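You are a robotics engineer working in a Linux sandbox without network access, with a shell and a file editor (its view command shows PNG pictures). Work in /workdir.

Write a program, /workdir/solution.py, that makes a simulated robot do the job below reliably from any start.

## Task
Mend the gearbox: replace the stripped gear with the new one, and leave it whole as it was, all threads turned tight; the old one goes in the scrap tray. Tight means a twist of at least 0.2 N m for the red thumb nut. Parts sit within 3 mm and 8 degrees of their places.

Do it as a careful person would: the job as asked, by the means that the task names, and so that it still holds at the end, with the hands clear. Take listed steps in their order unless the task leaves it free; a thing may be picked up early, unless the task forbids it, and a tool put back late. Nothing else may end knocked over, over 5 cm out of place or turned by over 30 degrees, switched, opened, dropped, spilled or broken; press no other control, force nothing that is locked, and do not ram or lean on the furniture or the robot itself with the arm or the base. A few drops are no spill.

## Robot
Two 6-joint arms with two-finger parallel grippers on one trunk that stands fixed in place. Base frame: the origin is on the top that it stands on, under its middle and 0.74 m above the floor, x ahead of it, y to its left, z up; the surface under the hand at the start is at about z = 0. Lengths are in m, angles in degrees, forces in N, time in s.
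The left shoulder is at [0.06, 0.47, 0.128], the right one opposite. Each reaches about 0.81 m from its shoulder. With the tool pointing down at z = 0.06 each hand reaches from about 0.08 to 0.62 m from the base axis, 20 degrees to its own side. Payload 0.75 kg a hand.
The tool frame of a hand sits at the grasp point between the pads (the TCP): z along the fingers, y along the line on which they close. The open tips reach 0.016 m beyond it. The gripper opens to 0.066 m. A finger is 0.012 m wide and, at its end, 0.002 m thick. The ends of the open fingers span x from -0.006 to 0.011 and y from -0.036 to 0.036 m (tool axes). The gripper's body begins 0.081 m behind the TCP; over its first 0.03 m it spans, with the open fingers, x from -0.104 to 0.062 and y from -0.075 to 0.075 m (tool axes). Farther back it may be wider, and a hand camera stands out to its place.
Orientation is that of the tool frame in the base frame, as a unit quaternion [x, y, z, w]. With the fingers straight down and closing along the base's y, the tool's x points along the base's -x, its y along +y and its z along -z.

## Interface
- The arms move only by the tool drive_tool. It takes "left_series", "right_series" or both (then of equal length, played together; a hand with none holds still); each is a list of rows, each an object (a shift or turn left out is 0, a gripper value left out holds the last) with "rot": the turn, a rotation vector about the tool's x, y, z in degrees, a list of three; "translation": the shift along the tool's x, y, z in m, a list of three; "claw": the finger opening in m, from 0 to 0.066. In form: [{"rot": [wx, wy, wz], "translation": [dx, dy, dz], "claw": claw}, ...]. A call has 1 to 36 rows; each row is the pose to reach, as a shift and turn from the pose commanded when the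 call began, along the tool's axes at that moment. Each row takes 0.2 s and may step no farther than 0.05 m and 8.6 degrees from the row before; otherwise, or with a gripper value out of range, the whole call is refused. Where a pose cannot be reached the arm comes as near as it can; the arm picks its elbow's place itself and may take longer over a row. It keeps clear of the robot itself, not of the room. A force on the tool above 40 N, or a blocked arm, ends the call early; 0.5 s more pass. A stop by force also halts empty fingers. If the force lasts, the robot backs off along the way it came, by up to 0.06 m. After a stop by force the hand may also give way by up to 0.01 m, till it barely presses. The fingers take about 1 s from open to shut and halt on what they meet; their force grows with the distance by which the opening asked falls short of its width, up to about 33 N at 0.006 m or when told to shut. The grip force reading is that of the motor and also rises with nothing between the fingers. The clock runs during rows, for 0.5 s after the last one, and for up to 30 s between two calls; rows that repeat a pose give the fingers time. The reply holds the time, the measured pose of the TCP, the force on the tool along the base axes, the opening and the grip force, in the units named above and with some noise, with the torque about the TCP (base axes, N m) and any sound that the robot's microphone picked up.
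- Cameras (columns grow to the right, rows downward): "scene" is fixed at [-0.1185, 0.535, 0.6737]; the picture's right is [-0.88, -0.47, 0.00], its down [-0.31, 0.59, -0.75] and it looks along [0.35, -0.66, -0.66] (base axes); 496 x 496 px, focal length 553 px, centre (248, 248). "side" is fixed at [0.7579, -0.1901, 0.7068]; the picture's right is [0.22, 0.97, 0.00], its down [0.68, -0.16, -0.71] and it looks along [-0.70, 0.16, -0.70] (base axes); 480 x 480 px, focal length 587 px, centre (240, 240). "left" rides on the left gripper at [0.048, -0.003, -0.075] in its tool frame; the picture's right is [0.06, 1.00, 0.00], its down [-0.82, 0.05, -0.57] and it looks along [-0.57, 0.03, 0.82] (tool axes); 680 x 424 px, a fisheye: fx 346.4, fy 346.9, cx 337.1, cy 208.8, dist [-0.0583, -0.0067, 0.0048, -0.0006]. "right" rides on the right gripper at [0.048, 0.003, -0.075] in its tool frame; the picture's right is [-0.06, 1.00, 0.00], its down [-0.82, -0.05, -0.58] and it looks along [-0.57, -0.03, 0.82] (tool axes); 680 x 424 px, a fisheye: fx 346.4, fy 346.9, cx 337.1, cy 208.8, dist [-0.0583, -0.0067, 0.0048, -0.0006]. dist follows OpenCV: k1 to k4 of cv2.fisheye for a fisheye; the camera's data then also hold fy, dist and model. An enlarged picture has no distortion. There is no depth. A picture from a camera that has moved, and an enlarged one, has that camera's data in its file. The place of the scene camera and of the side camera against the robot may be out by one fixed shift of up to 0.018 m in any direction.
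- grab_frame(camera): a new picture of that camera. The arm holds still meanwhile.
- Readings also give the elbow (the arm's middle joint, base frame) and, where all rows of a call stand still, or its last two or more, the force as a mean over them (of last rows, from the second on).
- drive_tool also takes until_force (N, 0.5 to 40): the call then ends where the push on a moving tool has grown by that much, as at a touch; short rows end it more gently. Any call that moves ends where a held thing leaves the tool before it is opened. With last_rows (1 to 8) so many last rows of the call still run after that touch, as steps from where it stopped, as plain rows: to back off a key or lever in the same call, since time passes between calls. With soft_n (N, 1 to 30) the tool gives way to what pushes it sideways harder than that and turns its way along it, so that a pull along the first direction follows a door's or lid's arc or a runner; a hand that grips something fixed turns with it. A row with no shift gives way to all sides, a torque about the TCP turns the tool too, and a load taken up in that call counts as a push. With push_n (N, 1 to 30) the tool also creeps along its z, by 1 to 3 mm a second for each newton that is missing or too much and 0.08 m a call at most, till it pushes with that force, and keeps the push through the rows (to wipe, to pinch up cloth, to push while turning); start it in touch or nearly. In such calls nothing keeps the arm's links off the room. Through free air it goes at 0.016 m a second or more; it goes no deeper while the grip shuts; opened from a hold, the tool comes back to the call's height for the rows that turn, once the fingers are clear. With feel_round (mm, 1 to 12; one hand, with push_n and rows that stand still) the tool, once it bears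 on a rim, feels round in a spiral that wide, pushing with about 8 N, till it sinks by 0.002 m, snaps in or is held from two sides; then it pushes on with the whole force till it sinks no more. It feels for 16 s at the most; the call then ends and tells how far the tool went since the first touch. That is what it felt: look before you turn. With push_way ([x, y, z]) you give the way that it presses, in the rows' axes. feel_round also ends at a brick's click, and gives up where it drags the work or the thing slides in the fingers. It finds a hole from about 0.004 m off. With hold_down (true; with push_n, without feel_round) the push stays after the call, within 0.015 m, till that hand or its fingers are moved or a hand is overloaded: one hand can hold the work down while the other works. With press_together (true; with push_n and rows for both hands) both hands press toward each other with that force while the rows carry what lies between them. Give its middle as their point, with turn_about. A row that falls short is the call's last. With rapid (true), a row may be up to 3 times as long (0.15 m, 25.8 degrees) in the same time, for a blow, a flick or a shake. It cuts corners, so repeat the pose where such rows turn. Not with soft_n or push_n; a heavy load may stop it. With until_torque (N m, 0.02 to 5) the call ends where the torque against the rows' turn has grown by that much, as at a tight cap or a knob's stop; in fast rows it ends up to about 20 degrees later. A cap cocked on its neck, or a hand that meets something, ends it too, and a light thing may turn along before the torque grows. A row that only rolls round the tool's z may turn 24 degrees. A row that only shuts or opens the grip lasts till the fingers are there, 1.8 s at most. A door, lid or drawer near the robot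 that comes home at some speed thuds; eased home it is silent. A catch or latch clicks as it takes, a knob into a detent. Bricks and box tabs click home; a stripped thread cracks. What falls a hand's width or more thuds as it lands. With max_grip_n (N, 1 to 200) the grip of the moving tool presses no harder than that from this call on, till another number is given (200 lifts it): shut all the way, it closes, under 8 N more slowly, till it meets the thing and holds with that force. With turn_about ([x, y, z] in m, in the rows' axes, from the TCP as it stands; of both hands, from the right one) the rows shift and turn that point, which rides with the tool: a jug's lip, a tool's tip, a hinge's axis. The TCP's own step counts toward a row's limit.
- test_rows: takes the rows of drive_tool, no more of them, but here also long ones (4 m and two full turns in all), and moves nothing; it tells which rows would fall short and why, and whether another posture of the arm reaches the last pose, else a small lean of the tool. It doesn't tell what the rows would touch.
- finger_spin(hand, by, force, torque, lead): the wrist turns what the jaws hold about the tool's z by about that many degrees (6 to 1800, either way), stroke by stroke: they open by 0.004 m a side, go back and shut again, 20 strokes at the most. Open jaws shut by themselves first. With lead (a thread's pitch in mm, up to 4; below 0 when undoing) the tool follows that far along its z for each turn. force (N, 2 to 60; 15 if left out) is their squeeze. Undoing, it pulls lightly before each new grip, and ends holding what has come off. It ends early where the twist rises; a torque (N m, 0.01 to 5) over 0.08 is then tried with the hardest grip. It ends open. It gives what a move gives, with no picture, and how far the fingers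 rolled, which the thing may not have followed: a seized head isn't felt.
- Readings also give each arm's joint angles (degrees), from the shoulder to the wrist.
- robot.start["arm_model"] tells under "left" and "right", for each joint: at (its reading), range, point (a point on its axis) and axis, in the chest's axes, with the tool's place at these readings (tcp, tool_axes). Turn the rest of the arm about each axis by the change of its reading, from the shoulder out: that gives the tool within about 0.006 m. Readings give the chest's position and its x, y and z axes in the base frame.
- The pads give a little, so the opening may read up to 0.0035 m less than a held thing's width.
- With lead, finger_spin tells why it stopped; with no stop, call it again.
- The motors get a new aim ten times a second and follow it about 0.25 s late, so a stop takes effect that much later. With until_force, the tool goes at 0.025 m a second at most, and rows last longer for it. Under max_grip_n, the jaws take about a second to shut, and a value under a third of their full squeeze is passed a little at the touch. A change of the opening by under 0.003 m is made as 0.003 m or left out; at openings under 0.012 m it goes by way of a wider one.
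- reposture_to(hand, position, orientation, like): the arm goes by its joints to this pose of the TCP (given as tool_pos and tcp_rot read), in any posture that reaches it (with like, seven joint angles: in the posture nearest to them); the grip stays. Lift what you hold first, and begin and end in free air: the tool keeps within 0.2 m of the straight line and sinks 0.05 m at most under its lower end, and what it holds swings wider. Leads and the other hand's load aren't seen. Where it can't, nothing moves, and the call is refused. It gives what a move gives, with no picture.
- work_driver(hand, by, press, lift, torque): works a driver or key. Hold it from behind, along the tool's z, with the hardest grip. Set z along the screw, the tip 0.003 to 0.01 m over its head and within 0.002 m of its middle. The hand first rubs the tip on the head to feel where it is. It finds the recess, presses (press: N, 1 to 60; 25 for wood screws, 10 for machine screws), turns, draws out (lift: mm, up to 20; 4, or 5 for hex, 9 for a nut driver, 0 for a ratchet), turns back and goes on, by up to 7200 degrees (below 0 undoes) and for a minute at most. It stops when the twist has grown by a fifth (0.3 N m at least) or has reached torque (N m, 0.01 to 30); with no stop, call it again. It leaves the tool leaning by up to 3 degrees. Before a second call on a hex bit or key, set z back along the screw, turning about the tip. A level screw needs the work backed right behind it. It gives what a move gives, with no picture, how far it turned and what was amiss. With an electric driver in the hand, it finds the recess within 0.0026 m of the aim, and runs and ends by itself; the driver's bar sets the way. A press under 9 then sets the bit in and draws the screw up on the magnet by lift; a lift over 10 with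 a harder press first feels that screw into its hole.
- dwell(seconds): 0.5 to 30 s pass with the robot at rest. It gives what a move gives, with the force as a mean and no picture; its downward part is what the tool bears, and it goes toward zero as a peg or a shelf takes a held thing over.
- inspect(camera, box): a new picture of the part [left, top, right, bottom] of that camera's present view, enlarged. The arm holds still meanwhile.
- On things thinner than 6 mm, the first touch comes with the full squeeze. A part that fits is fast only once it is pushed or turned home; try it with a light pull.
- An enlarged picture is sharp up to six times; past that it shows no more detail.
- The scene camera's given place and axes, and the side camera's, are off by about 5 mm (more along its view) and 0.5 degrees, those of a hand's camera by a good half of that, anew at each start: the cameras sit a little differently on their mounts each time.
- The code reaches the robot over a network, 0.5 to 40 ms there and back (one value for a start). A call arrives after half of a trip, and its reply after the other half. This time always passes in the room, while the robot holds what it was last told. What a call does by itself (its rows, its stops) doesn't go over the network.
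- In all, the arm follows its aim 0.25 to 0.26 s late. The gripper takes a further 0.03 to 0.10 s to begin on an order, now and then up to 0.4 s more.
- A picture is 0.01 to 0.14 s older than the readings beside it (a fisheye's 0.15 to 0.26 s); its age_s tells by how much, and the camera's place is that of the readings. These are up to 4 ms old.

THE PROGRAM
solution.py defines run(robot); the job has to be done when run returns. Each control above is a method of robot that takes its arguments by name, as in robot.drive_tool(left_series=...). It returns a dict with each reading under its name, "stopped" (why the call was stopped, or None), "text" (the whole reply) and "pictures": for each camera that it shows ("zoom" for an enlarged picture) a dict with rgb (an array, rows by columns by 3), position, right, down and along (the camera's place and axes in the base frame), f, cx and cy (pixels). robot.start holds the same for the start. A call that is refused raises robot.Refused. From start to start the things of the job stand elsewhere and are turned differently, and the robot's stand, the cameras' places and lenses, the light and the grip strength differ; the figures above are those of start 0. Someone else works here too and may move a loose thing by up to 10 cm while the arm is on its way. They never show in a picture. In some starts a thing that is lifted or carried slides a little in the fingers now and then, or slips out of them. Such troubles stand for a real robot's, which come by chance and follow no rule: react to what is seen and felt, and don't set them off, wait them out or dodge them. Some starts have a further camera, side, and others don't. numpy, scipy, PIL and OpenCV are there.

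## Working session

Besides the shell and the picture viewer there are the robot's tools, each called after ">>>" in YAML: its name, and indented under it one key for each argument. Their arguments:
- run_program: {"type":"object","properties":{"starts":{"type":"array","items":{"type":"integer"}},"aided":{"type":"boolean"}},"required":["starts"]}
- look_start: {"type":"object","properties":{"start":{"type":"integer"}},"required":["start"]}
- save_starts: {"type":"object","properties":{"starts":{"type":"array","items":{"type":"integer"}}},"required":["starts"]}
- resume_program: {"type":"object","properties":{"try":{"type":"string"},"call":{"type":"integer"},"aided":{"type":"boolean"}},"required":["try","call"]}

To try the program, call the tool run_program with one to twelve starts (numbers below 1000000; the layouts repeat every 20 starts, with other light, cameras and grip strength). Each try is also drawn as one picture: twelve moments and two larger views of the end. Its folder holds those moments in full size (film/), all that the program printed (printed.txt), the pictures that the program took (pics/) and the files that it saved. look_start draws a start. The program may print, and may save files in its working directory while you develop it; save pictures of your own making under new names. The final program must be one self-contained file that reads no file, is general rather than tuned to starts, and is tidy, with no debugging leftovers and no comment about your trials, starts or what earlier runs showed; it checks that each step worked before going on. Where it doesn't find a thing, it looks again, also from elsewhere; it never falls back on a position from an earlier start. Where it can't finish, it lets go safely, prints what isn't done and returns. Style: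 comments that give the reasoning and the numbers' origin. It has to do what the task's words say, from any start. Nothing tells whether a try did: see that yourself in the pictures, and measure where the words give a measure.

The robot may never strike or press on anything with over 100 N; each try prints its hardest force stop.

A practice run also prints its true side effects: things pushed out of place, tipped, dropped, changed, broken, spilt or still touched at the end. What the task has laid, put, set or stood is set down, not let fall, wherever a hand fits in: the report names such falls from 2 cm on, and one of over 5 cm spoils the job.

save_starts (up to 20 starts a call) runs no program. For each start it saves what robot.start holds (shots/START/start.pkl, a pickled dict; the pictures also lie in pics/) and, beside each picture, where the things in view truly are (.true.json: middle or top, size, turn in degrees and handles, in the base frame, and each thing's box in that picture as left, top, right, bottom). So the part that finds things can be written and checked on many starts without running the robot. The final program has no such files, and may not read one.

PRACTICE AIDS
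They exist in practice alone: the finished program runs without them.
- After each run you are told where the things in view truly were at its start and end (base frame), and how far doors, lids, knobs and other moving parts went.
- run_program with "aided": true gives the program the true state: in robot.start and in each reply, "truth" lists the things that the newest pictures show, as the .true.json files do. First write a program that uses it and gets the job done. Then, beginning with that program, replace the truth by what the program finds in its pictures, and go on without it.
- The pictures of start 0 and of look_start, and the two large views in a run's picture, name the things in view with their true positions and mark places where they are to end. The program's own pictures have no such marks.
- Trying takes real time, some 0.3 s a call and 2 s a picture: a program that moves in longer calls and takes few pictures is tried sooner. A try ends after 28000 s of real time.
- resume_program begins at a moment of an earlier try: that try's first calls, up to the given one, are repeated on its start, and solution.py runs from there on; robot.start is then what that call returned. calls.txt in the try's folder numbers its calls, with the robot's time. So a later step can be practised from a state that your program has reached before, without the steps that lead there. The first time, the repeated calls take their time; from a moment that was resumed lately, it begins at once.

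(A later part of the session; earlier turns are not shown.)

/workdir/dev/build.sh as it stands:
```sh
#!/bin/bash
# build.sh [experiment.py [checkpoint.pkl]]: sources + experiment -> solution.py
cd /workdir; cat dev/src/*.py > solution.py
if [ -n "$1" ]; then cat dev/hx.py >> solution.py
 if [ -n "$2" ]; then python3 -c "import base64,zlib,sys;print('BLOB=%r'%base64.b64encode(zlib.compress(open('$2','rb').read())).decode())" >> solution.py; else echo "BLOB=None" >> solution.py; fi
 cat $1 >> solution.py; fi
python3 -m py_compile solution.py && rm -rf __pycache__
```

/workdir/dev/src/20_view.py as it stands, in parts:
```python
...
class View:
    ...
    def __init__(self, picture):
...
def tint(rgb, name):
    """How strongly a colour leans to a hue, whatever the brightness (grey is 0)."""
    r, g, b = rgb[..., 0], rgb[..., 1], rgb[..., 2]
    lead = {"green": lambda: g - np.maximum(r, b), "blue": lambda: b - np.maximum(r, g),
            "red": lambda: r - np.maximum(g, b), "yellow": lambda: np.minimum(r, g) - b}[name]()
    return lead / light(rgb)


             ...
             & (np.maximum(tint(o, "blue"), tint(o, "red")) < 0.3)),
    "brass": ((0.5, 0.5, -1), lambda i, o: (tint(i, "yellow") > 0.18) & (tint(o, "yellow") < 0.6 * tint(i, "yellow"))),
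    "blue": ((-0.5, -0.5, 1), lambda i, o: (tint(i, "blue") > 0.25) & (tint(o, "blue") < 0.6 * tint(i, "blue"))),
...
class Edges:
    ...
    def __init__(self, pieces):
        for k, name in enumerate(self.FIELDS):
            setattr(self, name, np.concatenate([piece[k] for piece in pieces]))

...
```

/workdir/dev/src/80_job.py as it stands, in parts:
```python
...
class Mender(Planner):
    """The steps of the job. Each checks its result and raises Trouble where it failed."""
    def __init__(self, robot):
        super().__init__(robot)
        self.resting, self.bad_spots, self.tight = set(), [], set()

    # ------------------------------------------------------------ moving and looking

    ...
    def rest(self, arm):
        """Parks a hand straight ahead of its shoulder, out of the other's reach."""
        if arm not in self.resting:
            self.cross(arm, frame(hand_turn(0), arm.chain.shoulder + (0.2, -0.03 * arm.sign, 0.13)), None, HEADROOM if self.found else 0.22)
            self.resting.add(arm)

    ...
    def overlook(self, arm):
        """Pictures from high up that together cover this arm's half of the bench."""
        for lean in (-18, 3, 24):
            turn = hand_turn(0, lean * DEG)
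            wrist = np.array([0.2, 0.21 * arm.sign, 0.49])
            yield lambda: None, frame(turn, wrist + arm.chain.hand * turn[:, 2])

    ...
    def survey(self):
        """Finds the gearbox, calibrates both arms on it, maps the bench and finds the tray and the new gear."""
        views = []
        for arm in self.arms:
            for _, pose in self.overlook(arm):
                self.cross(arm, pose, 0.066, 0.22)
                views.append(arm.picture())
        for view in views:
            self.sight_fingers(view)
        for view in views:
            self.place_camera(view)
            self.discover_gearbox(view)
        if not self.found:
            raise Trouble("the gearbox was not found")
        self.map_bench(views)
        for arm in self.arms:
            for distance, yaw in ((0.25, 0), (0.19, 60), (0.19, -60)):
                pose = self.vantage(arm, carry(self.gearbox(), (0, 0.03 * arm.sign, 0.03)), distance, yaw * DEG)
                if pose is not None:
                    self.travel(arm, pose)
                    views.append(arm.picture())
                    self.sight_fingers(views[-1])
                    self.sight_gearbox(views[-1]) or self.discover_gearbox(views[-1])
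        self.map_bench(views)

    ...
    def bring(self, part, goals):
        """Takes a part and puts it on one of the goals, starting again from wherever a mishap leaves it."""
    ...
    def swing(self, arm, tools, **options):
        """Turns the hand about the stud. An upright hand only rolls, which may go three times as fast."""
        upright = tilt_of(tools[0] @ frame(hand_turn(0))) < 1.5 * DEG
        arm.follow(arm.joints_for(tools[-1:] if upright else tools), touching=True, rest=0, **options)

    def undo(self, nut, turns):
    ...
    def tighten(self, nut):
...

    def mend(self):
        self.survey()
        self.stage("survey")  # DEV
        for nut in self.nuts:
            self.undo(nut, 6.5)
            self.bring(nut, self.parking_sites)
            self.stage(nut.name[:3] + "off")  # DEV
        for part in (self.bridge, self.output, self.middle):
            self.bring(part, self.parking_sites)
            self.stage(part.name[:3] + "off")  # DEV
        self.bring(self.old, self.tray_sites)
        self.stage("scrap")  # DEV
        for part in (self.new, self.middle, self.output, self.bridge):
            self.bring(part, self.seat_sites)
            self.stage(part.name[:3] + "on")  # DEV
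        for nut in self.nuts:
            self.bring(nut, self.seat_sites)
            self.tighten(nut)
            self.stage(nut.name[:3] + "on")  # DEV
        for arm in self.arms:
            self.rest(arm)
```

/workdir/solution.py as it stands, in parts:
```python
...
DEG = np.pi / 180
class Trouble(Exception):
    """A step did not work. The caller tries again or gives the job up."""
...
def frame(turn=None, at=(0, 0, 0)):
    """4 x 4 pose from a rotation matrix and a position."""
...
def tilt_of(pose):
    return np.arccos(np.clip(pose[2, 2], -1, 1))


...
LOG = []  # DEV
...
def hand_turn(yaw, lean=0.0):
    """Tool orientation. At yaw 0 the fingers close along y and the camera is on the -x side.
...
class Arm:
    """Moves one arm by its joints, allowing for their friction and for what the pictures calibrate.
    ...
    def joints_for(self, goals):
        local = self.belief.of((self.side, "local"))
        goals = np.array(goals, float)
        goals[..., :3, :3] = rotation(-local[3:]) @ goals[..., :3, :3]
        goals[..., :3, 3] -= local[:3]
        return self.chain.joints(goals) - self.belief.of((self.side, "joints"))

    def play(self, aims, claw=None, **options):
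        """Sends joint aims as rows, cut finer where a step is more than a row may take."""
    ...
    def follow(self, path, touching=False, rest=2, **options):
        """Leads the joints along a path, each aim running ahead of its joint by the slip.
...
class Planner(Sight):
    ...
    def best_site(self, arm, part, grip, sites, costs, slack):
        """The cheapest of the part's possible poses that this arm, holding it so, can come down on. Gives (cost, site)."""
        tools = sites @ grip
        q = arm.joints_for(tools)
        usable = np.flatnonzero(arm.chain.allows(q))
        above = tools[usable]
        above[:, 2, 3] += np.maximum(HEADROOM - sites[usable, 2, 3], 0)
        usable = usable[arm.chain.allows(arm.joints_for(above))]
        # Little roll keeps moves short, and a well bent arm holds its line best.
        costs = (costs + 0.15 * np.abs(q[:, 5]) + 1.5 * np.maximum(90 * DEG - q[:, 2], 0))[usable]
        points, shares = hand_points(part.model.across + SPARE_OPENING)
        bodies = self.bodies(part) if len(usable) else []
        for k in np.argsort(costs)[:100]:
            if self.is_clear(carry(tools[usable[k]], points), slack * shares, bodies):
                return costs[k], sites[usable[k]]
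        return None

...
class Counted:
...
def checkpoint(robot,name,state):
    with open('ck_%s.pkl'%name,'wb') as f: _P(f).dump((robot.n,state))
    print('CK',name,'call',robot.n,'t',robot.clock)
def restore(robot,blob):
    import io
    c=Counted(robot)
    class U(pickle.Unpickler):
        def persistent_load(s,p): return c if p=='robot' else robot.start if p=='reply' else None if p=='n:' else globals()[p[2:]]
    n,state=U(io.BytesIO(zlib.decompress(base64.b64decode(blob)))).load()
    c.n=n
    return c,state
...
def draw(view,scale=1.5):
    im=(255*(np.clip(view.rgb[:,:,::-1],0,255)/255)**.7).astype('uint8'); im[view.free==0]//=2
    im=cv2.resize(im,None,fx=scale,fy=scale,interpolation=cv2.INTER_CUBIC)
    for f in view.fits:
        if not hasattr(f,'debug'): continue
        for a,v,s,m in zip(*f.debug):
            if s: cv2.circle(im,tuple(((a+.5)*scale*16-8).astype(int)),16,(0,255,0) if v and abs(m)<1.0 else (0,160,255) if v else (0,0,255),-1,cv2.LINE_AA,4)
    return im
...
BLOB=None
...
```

View /tmp/a.png

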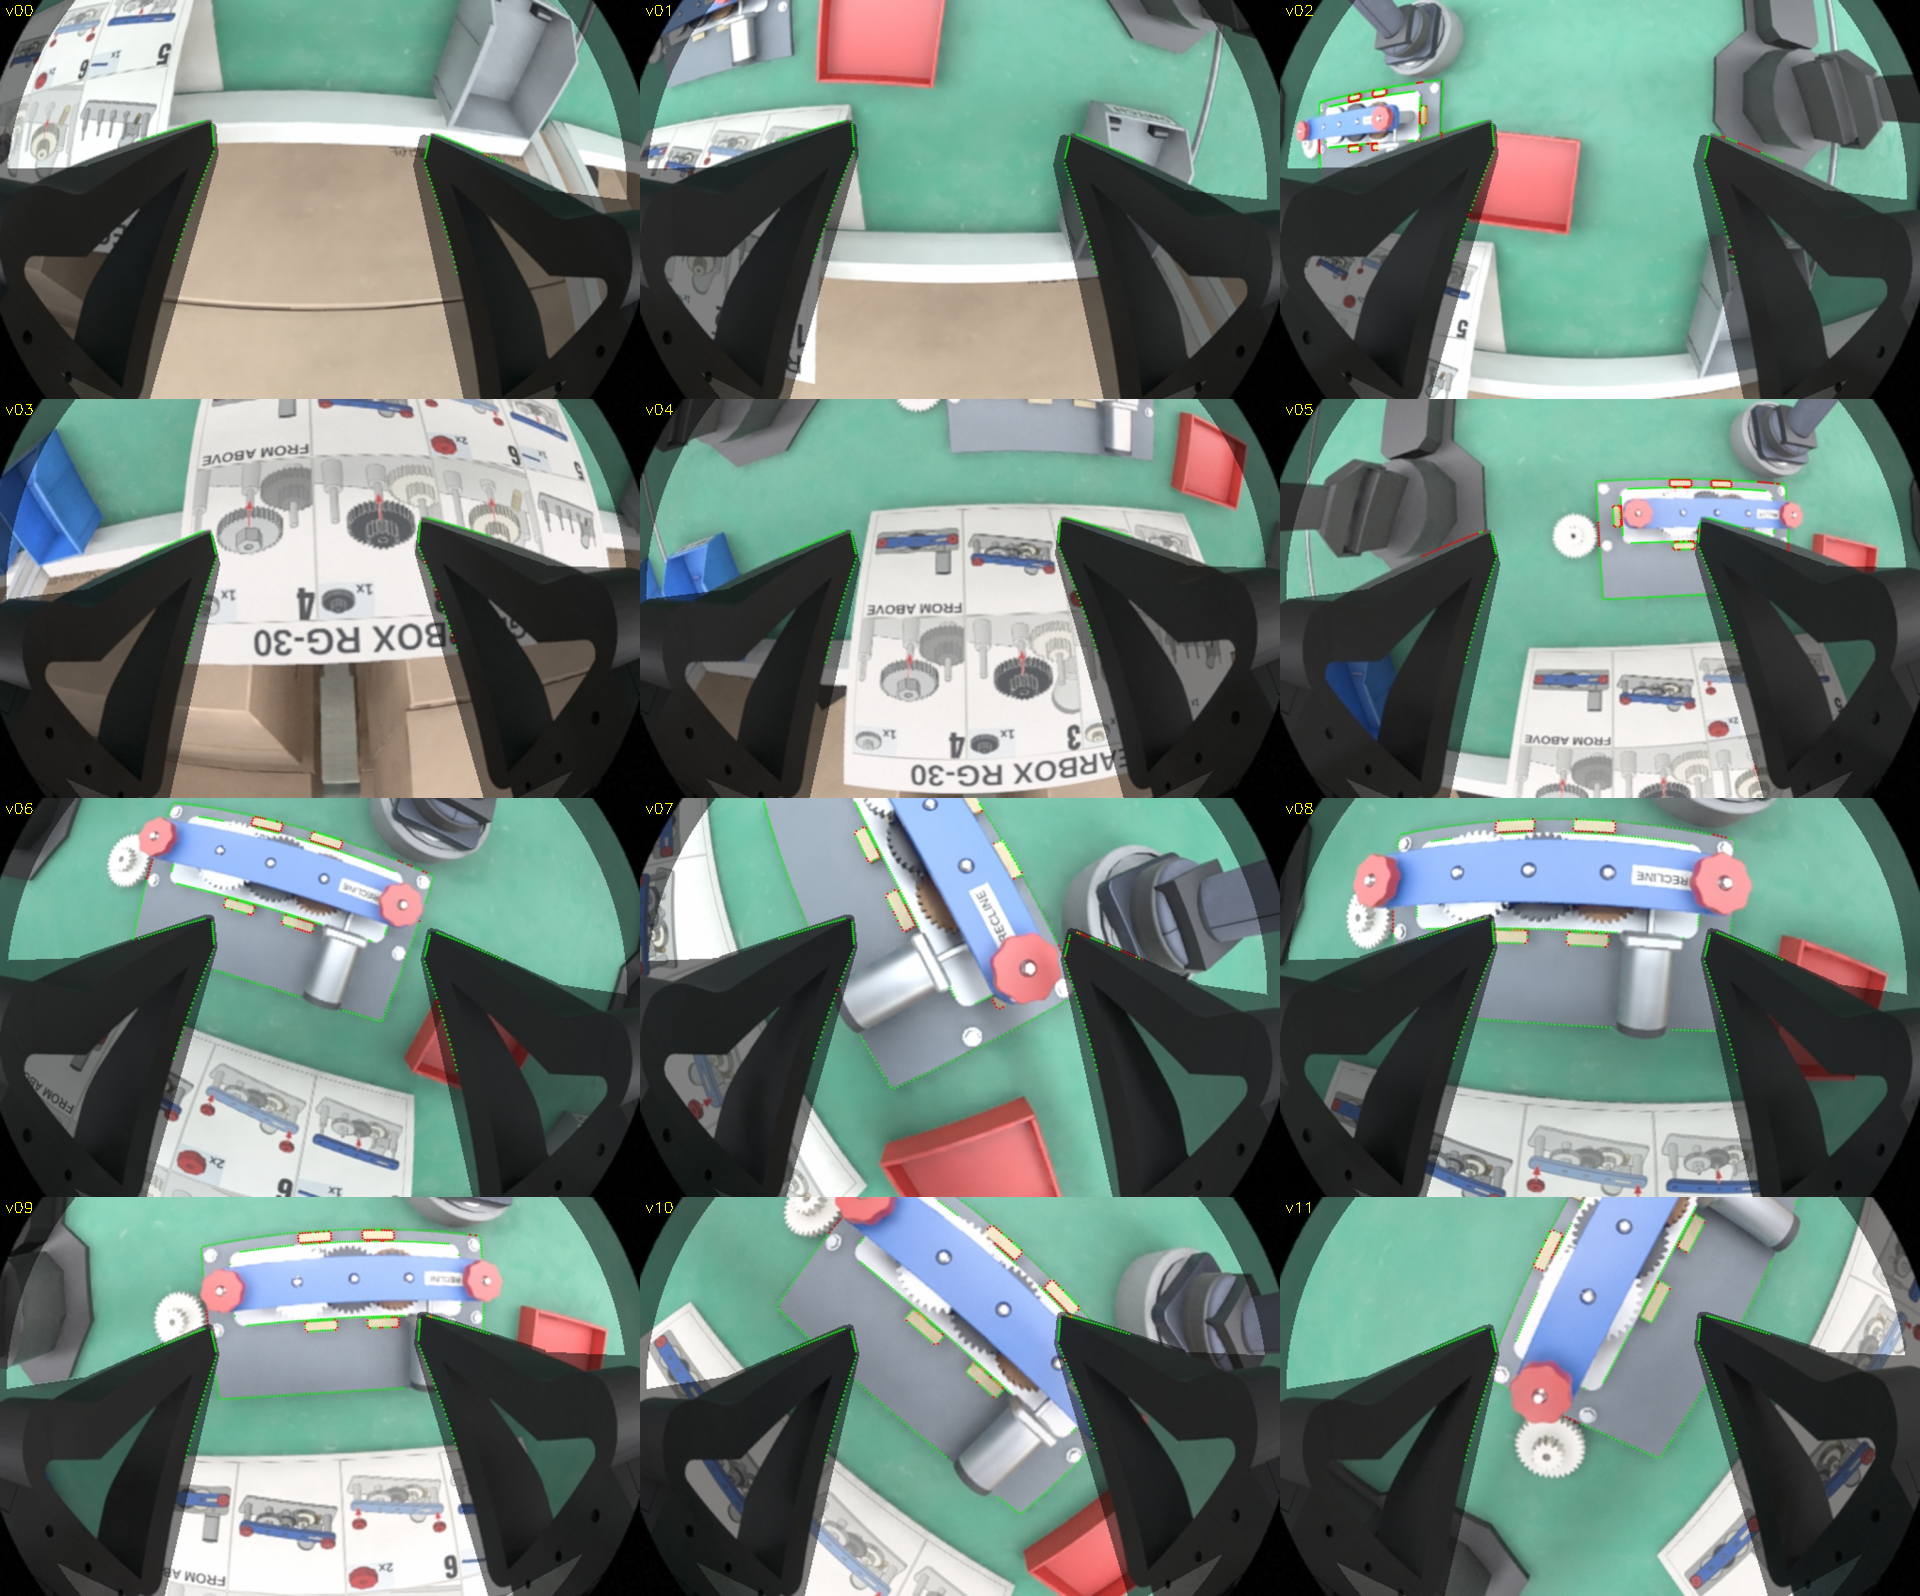

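View /tmp/m.png

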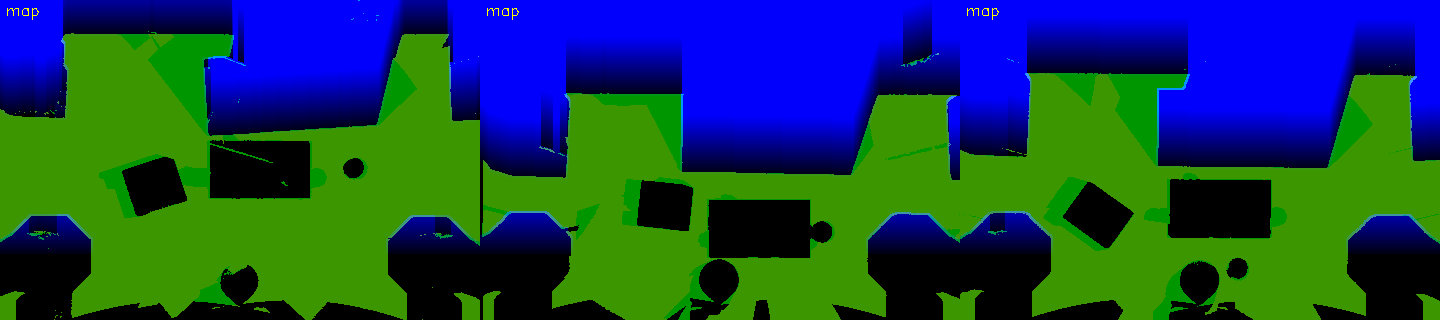

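```bash
cd /workdir/dev; python3 - <<'E'
import re
p='src/20_view.py'; s=open(p).read()
s=s.replace('(tint(i, "yellow") > 0.18)','(tint(i, "yellow") > 0.08)')
open(p,'w').write(s)
p='src/80_job.py'; s=open(p).read()
s=s.replace('''        for lean in (-18, 3, 24):
            turn = hand_turn(0, lean * DEG)
            wrist = np.array([0.2, 0.21 * arm.sign, 0.49])
            yield lambda: None, frame(turn, wrist + arm.chain.hand * turn[:, 2])''','''        for lean in (2, 24):
            turn = hand_turn(0, lean * DEG)
            wrist = np.array([0.2, 0.21 * arm.sign, 0.49])
            yield frame(turn, wrist + arm.chain.hand * turn[:, 2])''')
s=s.replace('for _, pose in self.overlook(arm)','for pose in self.overlook(arm)')
s=s[:s.index('    def mend(self):')]
s+='''    def take_off(self, nut):
        self.undo(nut, 6.5)
        self.bring(nut, self.parking_sites)

    def fasten(self, nut):
        self.bring(nut, self.seat_sites)
        self.tighten(nut)

    def withdraw(self):
        for arm in self.arms:
            self.rest(arm)

    def plan_steps(self):
        """The job as (description, action, arguments). The gears overlap, so they come off from the top and go back from the bottom."""
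        stack = [self.bridge, self.output, self.middle]
        return [("find the gearbox", self.survey, ())] \\
            + [(f"take the {nut.name} off", self.take_off, (nut,)) for nut in self.nuts] \\
            + [(f"take the {part.name} off", self.bring, (part, self.parking_sites)) for part in stack] \\
            + [("put the stripped gear in the scrap tray", self.bring, (self.old, self.tray_sites))] \\
            + [(f"put the {part.name} on", self.bring, (part, self.seat_sites)) for part in [self.new] + stack[::-1]] \\
            + [(f"screw the {nut.name} tight", self.fasten, (nut,)) for nut in self.nuts] \\
            + [("draw the hands clear", self.withdraw, ())]

    def mend(self):
        while self.steps:
            _, action, arguments = self.steps[0]
            action(*arguments)
            self.steps.pop(0)
            self.stage()  # DEV
'''
s=s.replace('''self.tight = set(), [], set()
''','''self.tight = set(), [], set()
        self.steps = self.plan_steps()
''')
open(p,'w').write(s)
E
cat > full.py <<'E'
import sys, traceback, builtins
STOP=globals().get('STOP',0)
def run(robot):
    log=open('log.txt','w',buffering=1)
    if BLOB: robot,M=restore(robot,BLOB)
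    else: robot=Counted(robot); M=Mender(robot)
    def say(*a): builtins.print('[%d %.0f]'%(robot.n,robot.clock),*a,file=log)
    def shout(*a): say(*a); builtins.print('[%d]'%robot.n,*a)
    globals()['say']=say; globals()['print']=say
    views=[]
    def flush(keep=0):
        while len(views)>keep:
            n,v=views.pop(0); cv2.imwrite('v%03d.jpg'%n,draw(v,1.0))
            builtins.print('     v%03d'%n,v.arm.side,[(round(float(f.share),2),f.met) for f in v.fits],file=log)
    pic=Arm.picture
    def picture(a):
        flush(4 if len(M.steps)==14 else 0); v=pic(a); views.append((robot.n,v)); return v
    Arm.picture=picture
    for name in ('take','set_down','put_on','undo','tighten','search','let_go','draw_off'):
        def wrap(name,f):
            def g(s,part,*a,**k):
                flush(); say(name,part.name,part.hand and part.hand.side); return f(s,part,*a,**k)
            g.__name__=name; return g
        setattr(Mender,name,wrap(name,getattr(Mender,name)))
    init=Trouble.__init__
    def tinit(s,m): shout('TROUBLE',m); Exception.__init__(s,m)
    Trouble.__init__=tinit
    class Stop(Exception): pass
    def stage(s):
        flush(); checkpoint(robot,'%02d'%(14-len(s.steps)),s)
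        if 14-len(s.steps)==STOP: raise Stop()
    Mender.stage=stage
    t0=time.process_time()
    try: M.mend(); builtins.print('DONE')
    except Stop: pass
    except Exception: shout(traceback.format_exc()[-700:]); checkpoint(robot,'end',M)
    flush(); builtins.print('cpu',round(time.process_time()-t0))
    pickle.dump(LOG,open('moves.pkl','wb'))
    g=M.ground; cv2.imwrite('map.png',np.dstack([g.heights*900,g.ever_bare*150,g.now_bare*60])[::-1,::-1].astype('uint8'))
E
cd ..; dev/build.sh /workdir/dev/full.py; grep -c "def run" solution.py
```

```text
1
```

>>> run_program:
  starts: [0]

```text
start 0: the program ran to its end; ended at 1204 s after 459 calls; force stops 0; side effects: none; picture: runs/026_start0/film.png
truly, at the start (base frame, m): new gear middle [0.281, -0.282, 0.011], turned -120.0 degrees; middle gear middle [0.25, -0.052, 0.042], turned -90.0 degrees; output gear middle [0.25, -0.088, 0.053], turned -90.0 degrees; bearing bridge middle [0.25, -0.05, 0.07], turned -90.0 degrees; red thumb nut middle [0.25, 0.034, 0.081], turned -90.0 degrees; red thumb nut middle [0.25, -0.134, 0.081], turned -90.0 degrees; stripped gear middle [0.25, -0.016, 0.031], turned -90.0 degrees; scrap tray top [0.233, 0.209, 0.004], turned -72.0 degrees; leaflet middle [0.47, -0.124, 0.133], turned -86.0 degrees; scrap tray middle [0.233, 0.209, 0.015], turned -72.0 degrees; gearbox case middle [0.281, -0.05, 0.05], turned -90.0 degrees
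truly, at the end (base frame, m): new gear middle [0.25, -0.016, 0.031], turned -92.0 degrees; middle gear middle [0.25, -0.052, 0.042], turned -90.0 degrees; output gear middle [0.25, -0.088, 0.053], turned -83.0 degrees; bearing bridge middle [0.25, -0.05, 0.069], turned -90.0 degrees; red thumb nut middle [0.25, 0.034, 0.081], turned 70.0 degrees; red thumb nut middle [0.25, -0.134, 0.081], turned 62.0 degrees; stripped gear middle [0.234, 0.208, 0.015], turned -75.0 degrees; scrap tray top [0.233, 0.209, 0.004], turned -72.0 degrees; scrap tray middle [0.233, 0.209, 0.015], turned -72.0 degrees; parts bin middle [0.5, 0.5, 0.043], turned -92.0 degrees; parts bin middle [0.5, -0.6, 0.043], turned -88.0 degrees; leaflet middle [0.47, -0.124, 0.133], turned -86.0 degrees; hex bolt middle [0.576, -0.564, 0.009], turned -89.0 degrees
DONE
cpu 33
```

```bash
cd /workdir; cat runs/026*/log.txt
```

```text
     v004 left [(1.0, 124), (0.84, 358)]
     v007 left [(0.98, 122)]
     v011 right [(1.0, 124), (0.95, 407)]
     v014 right [(0.88, 109)]
     v018 left [(1.0, 124), (0.97, 393)]
     v021 left [(0.97, 120), (0.99, 274)]
     v024 left [(0.99, 123), (0.98, 325)]
     v028 right [(1.0, 124), (1.0, 402)]
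     v031 right [(0.98, 122), (0.99, 322)]
     v034 right [(1.0, 124), (1.0, 284)]
[34 58] CK 01 call 34 t 58.4
[34 58] undo first nut None
     v038 left [(0.98, 264)]
[69 231] take first nut None
     v072 left [(0.98, 275), (0.71, 77)]
[77 244] draw_off first nut left
[79 248] set_down first nut left
     v083 left [(0.7, 61), (0.89, 225)]
[85 258] let_go first nut left
     v090 left [(0.85, 233), (0.82, 89)]
[90 263] CK 02 call 90 t 263.1
[90 263] undo second nut None
     v095 right [(0.98, 237)]
[127 433] take second nut None
     v130 right [(0.97, 248), (0.68, 74)]
[134 444] draw_off second nut right
[136 448] set_down second nut right
     v140 right [(0.66, 57), (0.82, 214)]
[142 458] let_go second nut right
     v147 right [(0.83, 203), (0.75, 83)]
[147 463] CK 03 call 147 t 462.8
[147 463] take bridge None
     v151 right [(0.97, 310), (0.85, 115)]
[154 477] draw_off bridge right
[156 482] set_down bridge right
     v160 right [(0.94, 116), (0.61, 52), (0.61, 52)]
[162 493] let_go bridge right
     v167 right [(0.74, 37), (0.74, 37), (1.0, 136)]
[167 498] CK 04 call 167 t 498.0
[167 498] take output gear None
     v171 right [(0.98, 252), (0.85, 147)]
[176 514] draw_off output gear right
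[178 519] set_down output gear right
     v182 right [(0.95, 126), (0.56, 19), (0.56, 19)]
[184 530] let_go output gear right
     v189 right [(0.7, 14), (0.7, 14), (0.95, 163)]
[189 536] CK 05 call 189 t 535.9
[189 536] take middle gear None
     v193 right [(0.98, 302), (0.79, 140)]
[198 550] draw_off middle gear right
[200 555] set_down middle gear right
     v204 right [(0.96, 126), (0.0, 0), (0.0, 0)]
[206 567] let_go middle gear right
     v211 right [(0.0, 0), (0.0, 0), (0.93, 157)]
[211 573] CK 06 call 211 t 572.6
[211 573] take stripped gear None
     v216 left [(0.96, 326), (0.7, 124)]
[220 589] draw_off stripped gear left
[222 595] set_down stripped gear left
     v226 left [(0.71, 95), (1.0, 32), (1.0, 32), (1.0, 52)]
[228 606] let_go stripped gear left
     v233 left [(1.0, 38), (1.0, 38), (0.8, 141)]
[233 612] CK 07 call 233 t 612.0
[233 612] take new gear None
     v238 right [(1.0, 33), (1.0, 33), (0.92, 156)]
[242 628] put_on new gear right
     v246 right [(0.91, 116), (0.97, 217)]
[251 645] let_go new gear right
     v256 right [(0.97, 266), (0.88, 152)]
[256 651] CK 08 call 256 t 651.1
[256 651] take middle gear None
     v260 right [(0.0, 0), (0.0, 0), (0.93, 157)]
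[263 662] put_on middle gear right
     v267 right [(0.92, 119), (0.98, 253)]
[276 685] let_go middle gear right
     v281 right [(0.98, 299), (0.78, 136)]
[281 690] CK 09 call 281 t 690.0
[281 690] take output gear None
     v285 right [(0.67, 18), (0.64, 18), (0.92, 158)]
[290 703] put_on output gear right
     v294 right [(0.88, 112), (0.98, 222)]
[297 716] let_go output gear right
     v302 right [(0.98, 258), (0.86, 144)]
[302 722] CK 10 call 302 t 721.5
[302 722] take bridge None
     v306 right [(0.76, 35), (0.77, 36), (1.0, 136)]
[310 735] put_on bridge right
     v314 right [(0.92, 111), (0.91, 137)]
[320 752] let_go bridge right
     v325 right [(0.98, 292), (0.87, 117)]
[325 757] CK 11 call 325 t 757.1
[325 757] take first nut None
     v330 left [(0.85, 226), (0.83, 90)]
[333 776] put_on first nut left
     v337 left [(0.76, 68), (0.98, 274)]
[344 792] let_go first nut left
     v349 left [(0.98, 286), (0.66, 72)]
[349 797] tighten first nut None
[359 817]    stroke 0.05 0.0262 0 False
[361 831]    stroke 0.04 0.0262 0 False
[363 843]    stroke 0.05 0.0262 0 False
[365 855]    stroke 0.05 0.0258 0 False
[367 867]    stroke 0.07 0.0258 0 False
[369 878]    stroke 0.05 0.0258 0 False
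[371 890]    stroke 0.05 0.0258 0 False
[373 902]    stroke 0.03 0.0258 0 False
[375 918]    stroke 0.11 0.0258 0 False
[377 929]    stroke 0.08 0.0258 0 False
[379 944]    stroke -0.04 0.0258 2 True
[380 945]      step 0.11 0.0258 1
[382 957]    stroke 0.06 0.0258 0 False
[384 965]    stroke -0.2 0.0258 20 True
[385 966]      step 0.25 0.0258 19
[386 967]      step 0.41 0.0258 18
     v352 left [(0.98, 269)]
[391 971] nut at 0.0739654305345863
     v391 left [(0.98, 319), (0.71, 77)]
[391 971] CK 12 call 391 t 971.3
[391 971] take second nut None
     v397 right [(0.78, 205), (0.77, 84)]
[401 990] put_on second nut right
     v405 right [(0.67, 57), (0.98, 231)]
[412 1006] let_go second nut right
     v417 right [(0.97, 253), (0.64, 71)]
[417 1011] tighten second nut None
[425 1030]    stroke 0.02 0.0258 0 False
[427 1044]    stroke 0.04 0.0258 0 False
[429 1058]    stroke 0.04 0.0258 0 False
[431 1073]    stroke 0.08 0.0258 0 False
[433 1088]    stroke 0.07 0.0258 0 False
[435 1102]    stroke 0.1 0.0258 0 False
[437 1116]    stroke 0.02 0.0258 0 False
[439 1129]    stroke 0.06 0.0258 0 False
[441 1142]    stroke 0.02 0.0258 0 False
[443 1155]    stroke 0.07 0.0258 0 False
[445 1170]    stroke 0.1 0.0258 0 False
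[447 1182]    stroke 0.08 0.0258 0 False
[449 1189]    stroke -0.23 0.0258 21 True
[450 1190]      step 0.38 0.0258 20
[451 1191]      step 0.43 0.0258 19
     v420 right [(0.97, 243)]
[456 1195] nut at 0.07444658953773599
     v456 right [(0.96, 268), (0.72, 79)]
[456 1195] CK 13 call 456 t 1195.4
[459 1204] CK 14 call 459 t 1204.2
```

```bash
cd /workdir/dev; python3 - <<'E'
p='src/80_job.py'; s=open(p).read()
s=s.replace('''        upright = tilt_of(tools[0] @ frame(hand_turn(0))) < 1.5 * DEG
        arm.follow(arm.joints_for(tools[-1:] if upright else tools), touching=True, rest=0, **options)
''','''        q = arm.joints_for(tools)
        if tilt_of(tools[0] @ frame(hand_turn(0))) < 1.5 * DEG:
            arm.play([arm.aim] * ("claw" in options) + [np.r_[arm.aim[:5], q[-1, 5]]], **options)
        else:
            arm.follow(q, touching=True, rest=0, **options)
''')
open(p,'w').write(s)
E
cd ..; dev/build.sh /workdir/dev/full.py; grep -c "def run" solution.py
```

```text
1
```

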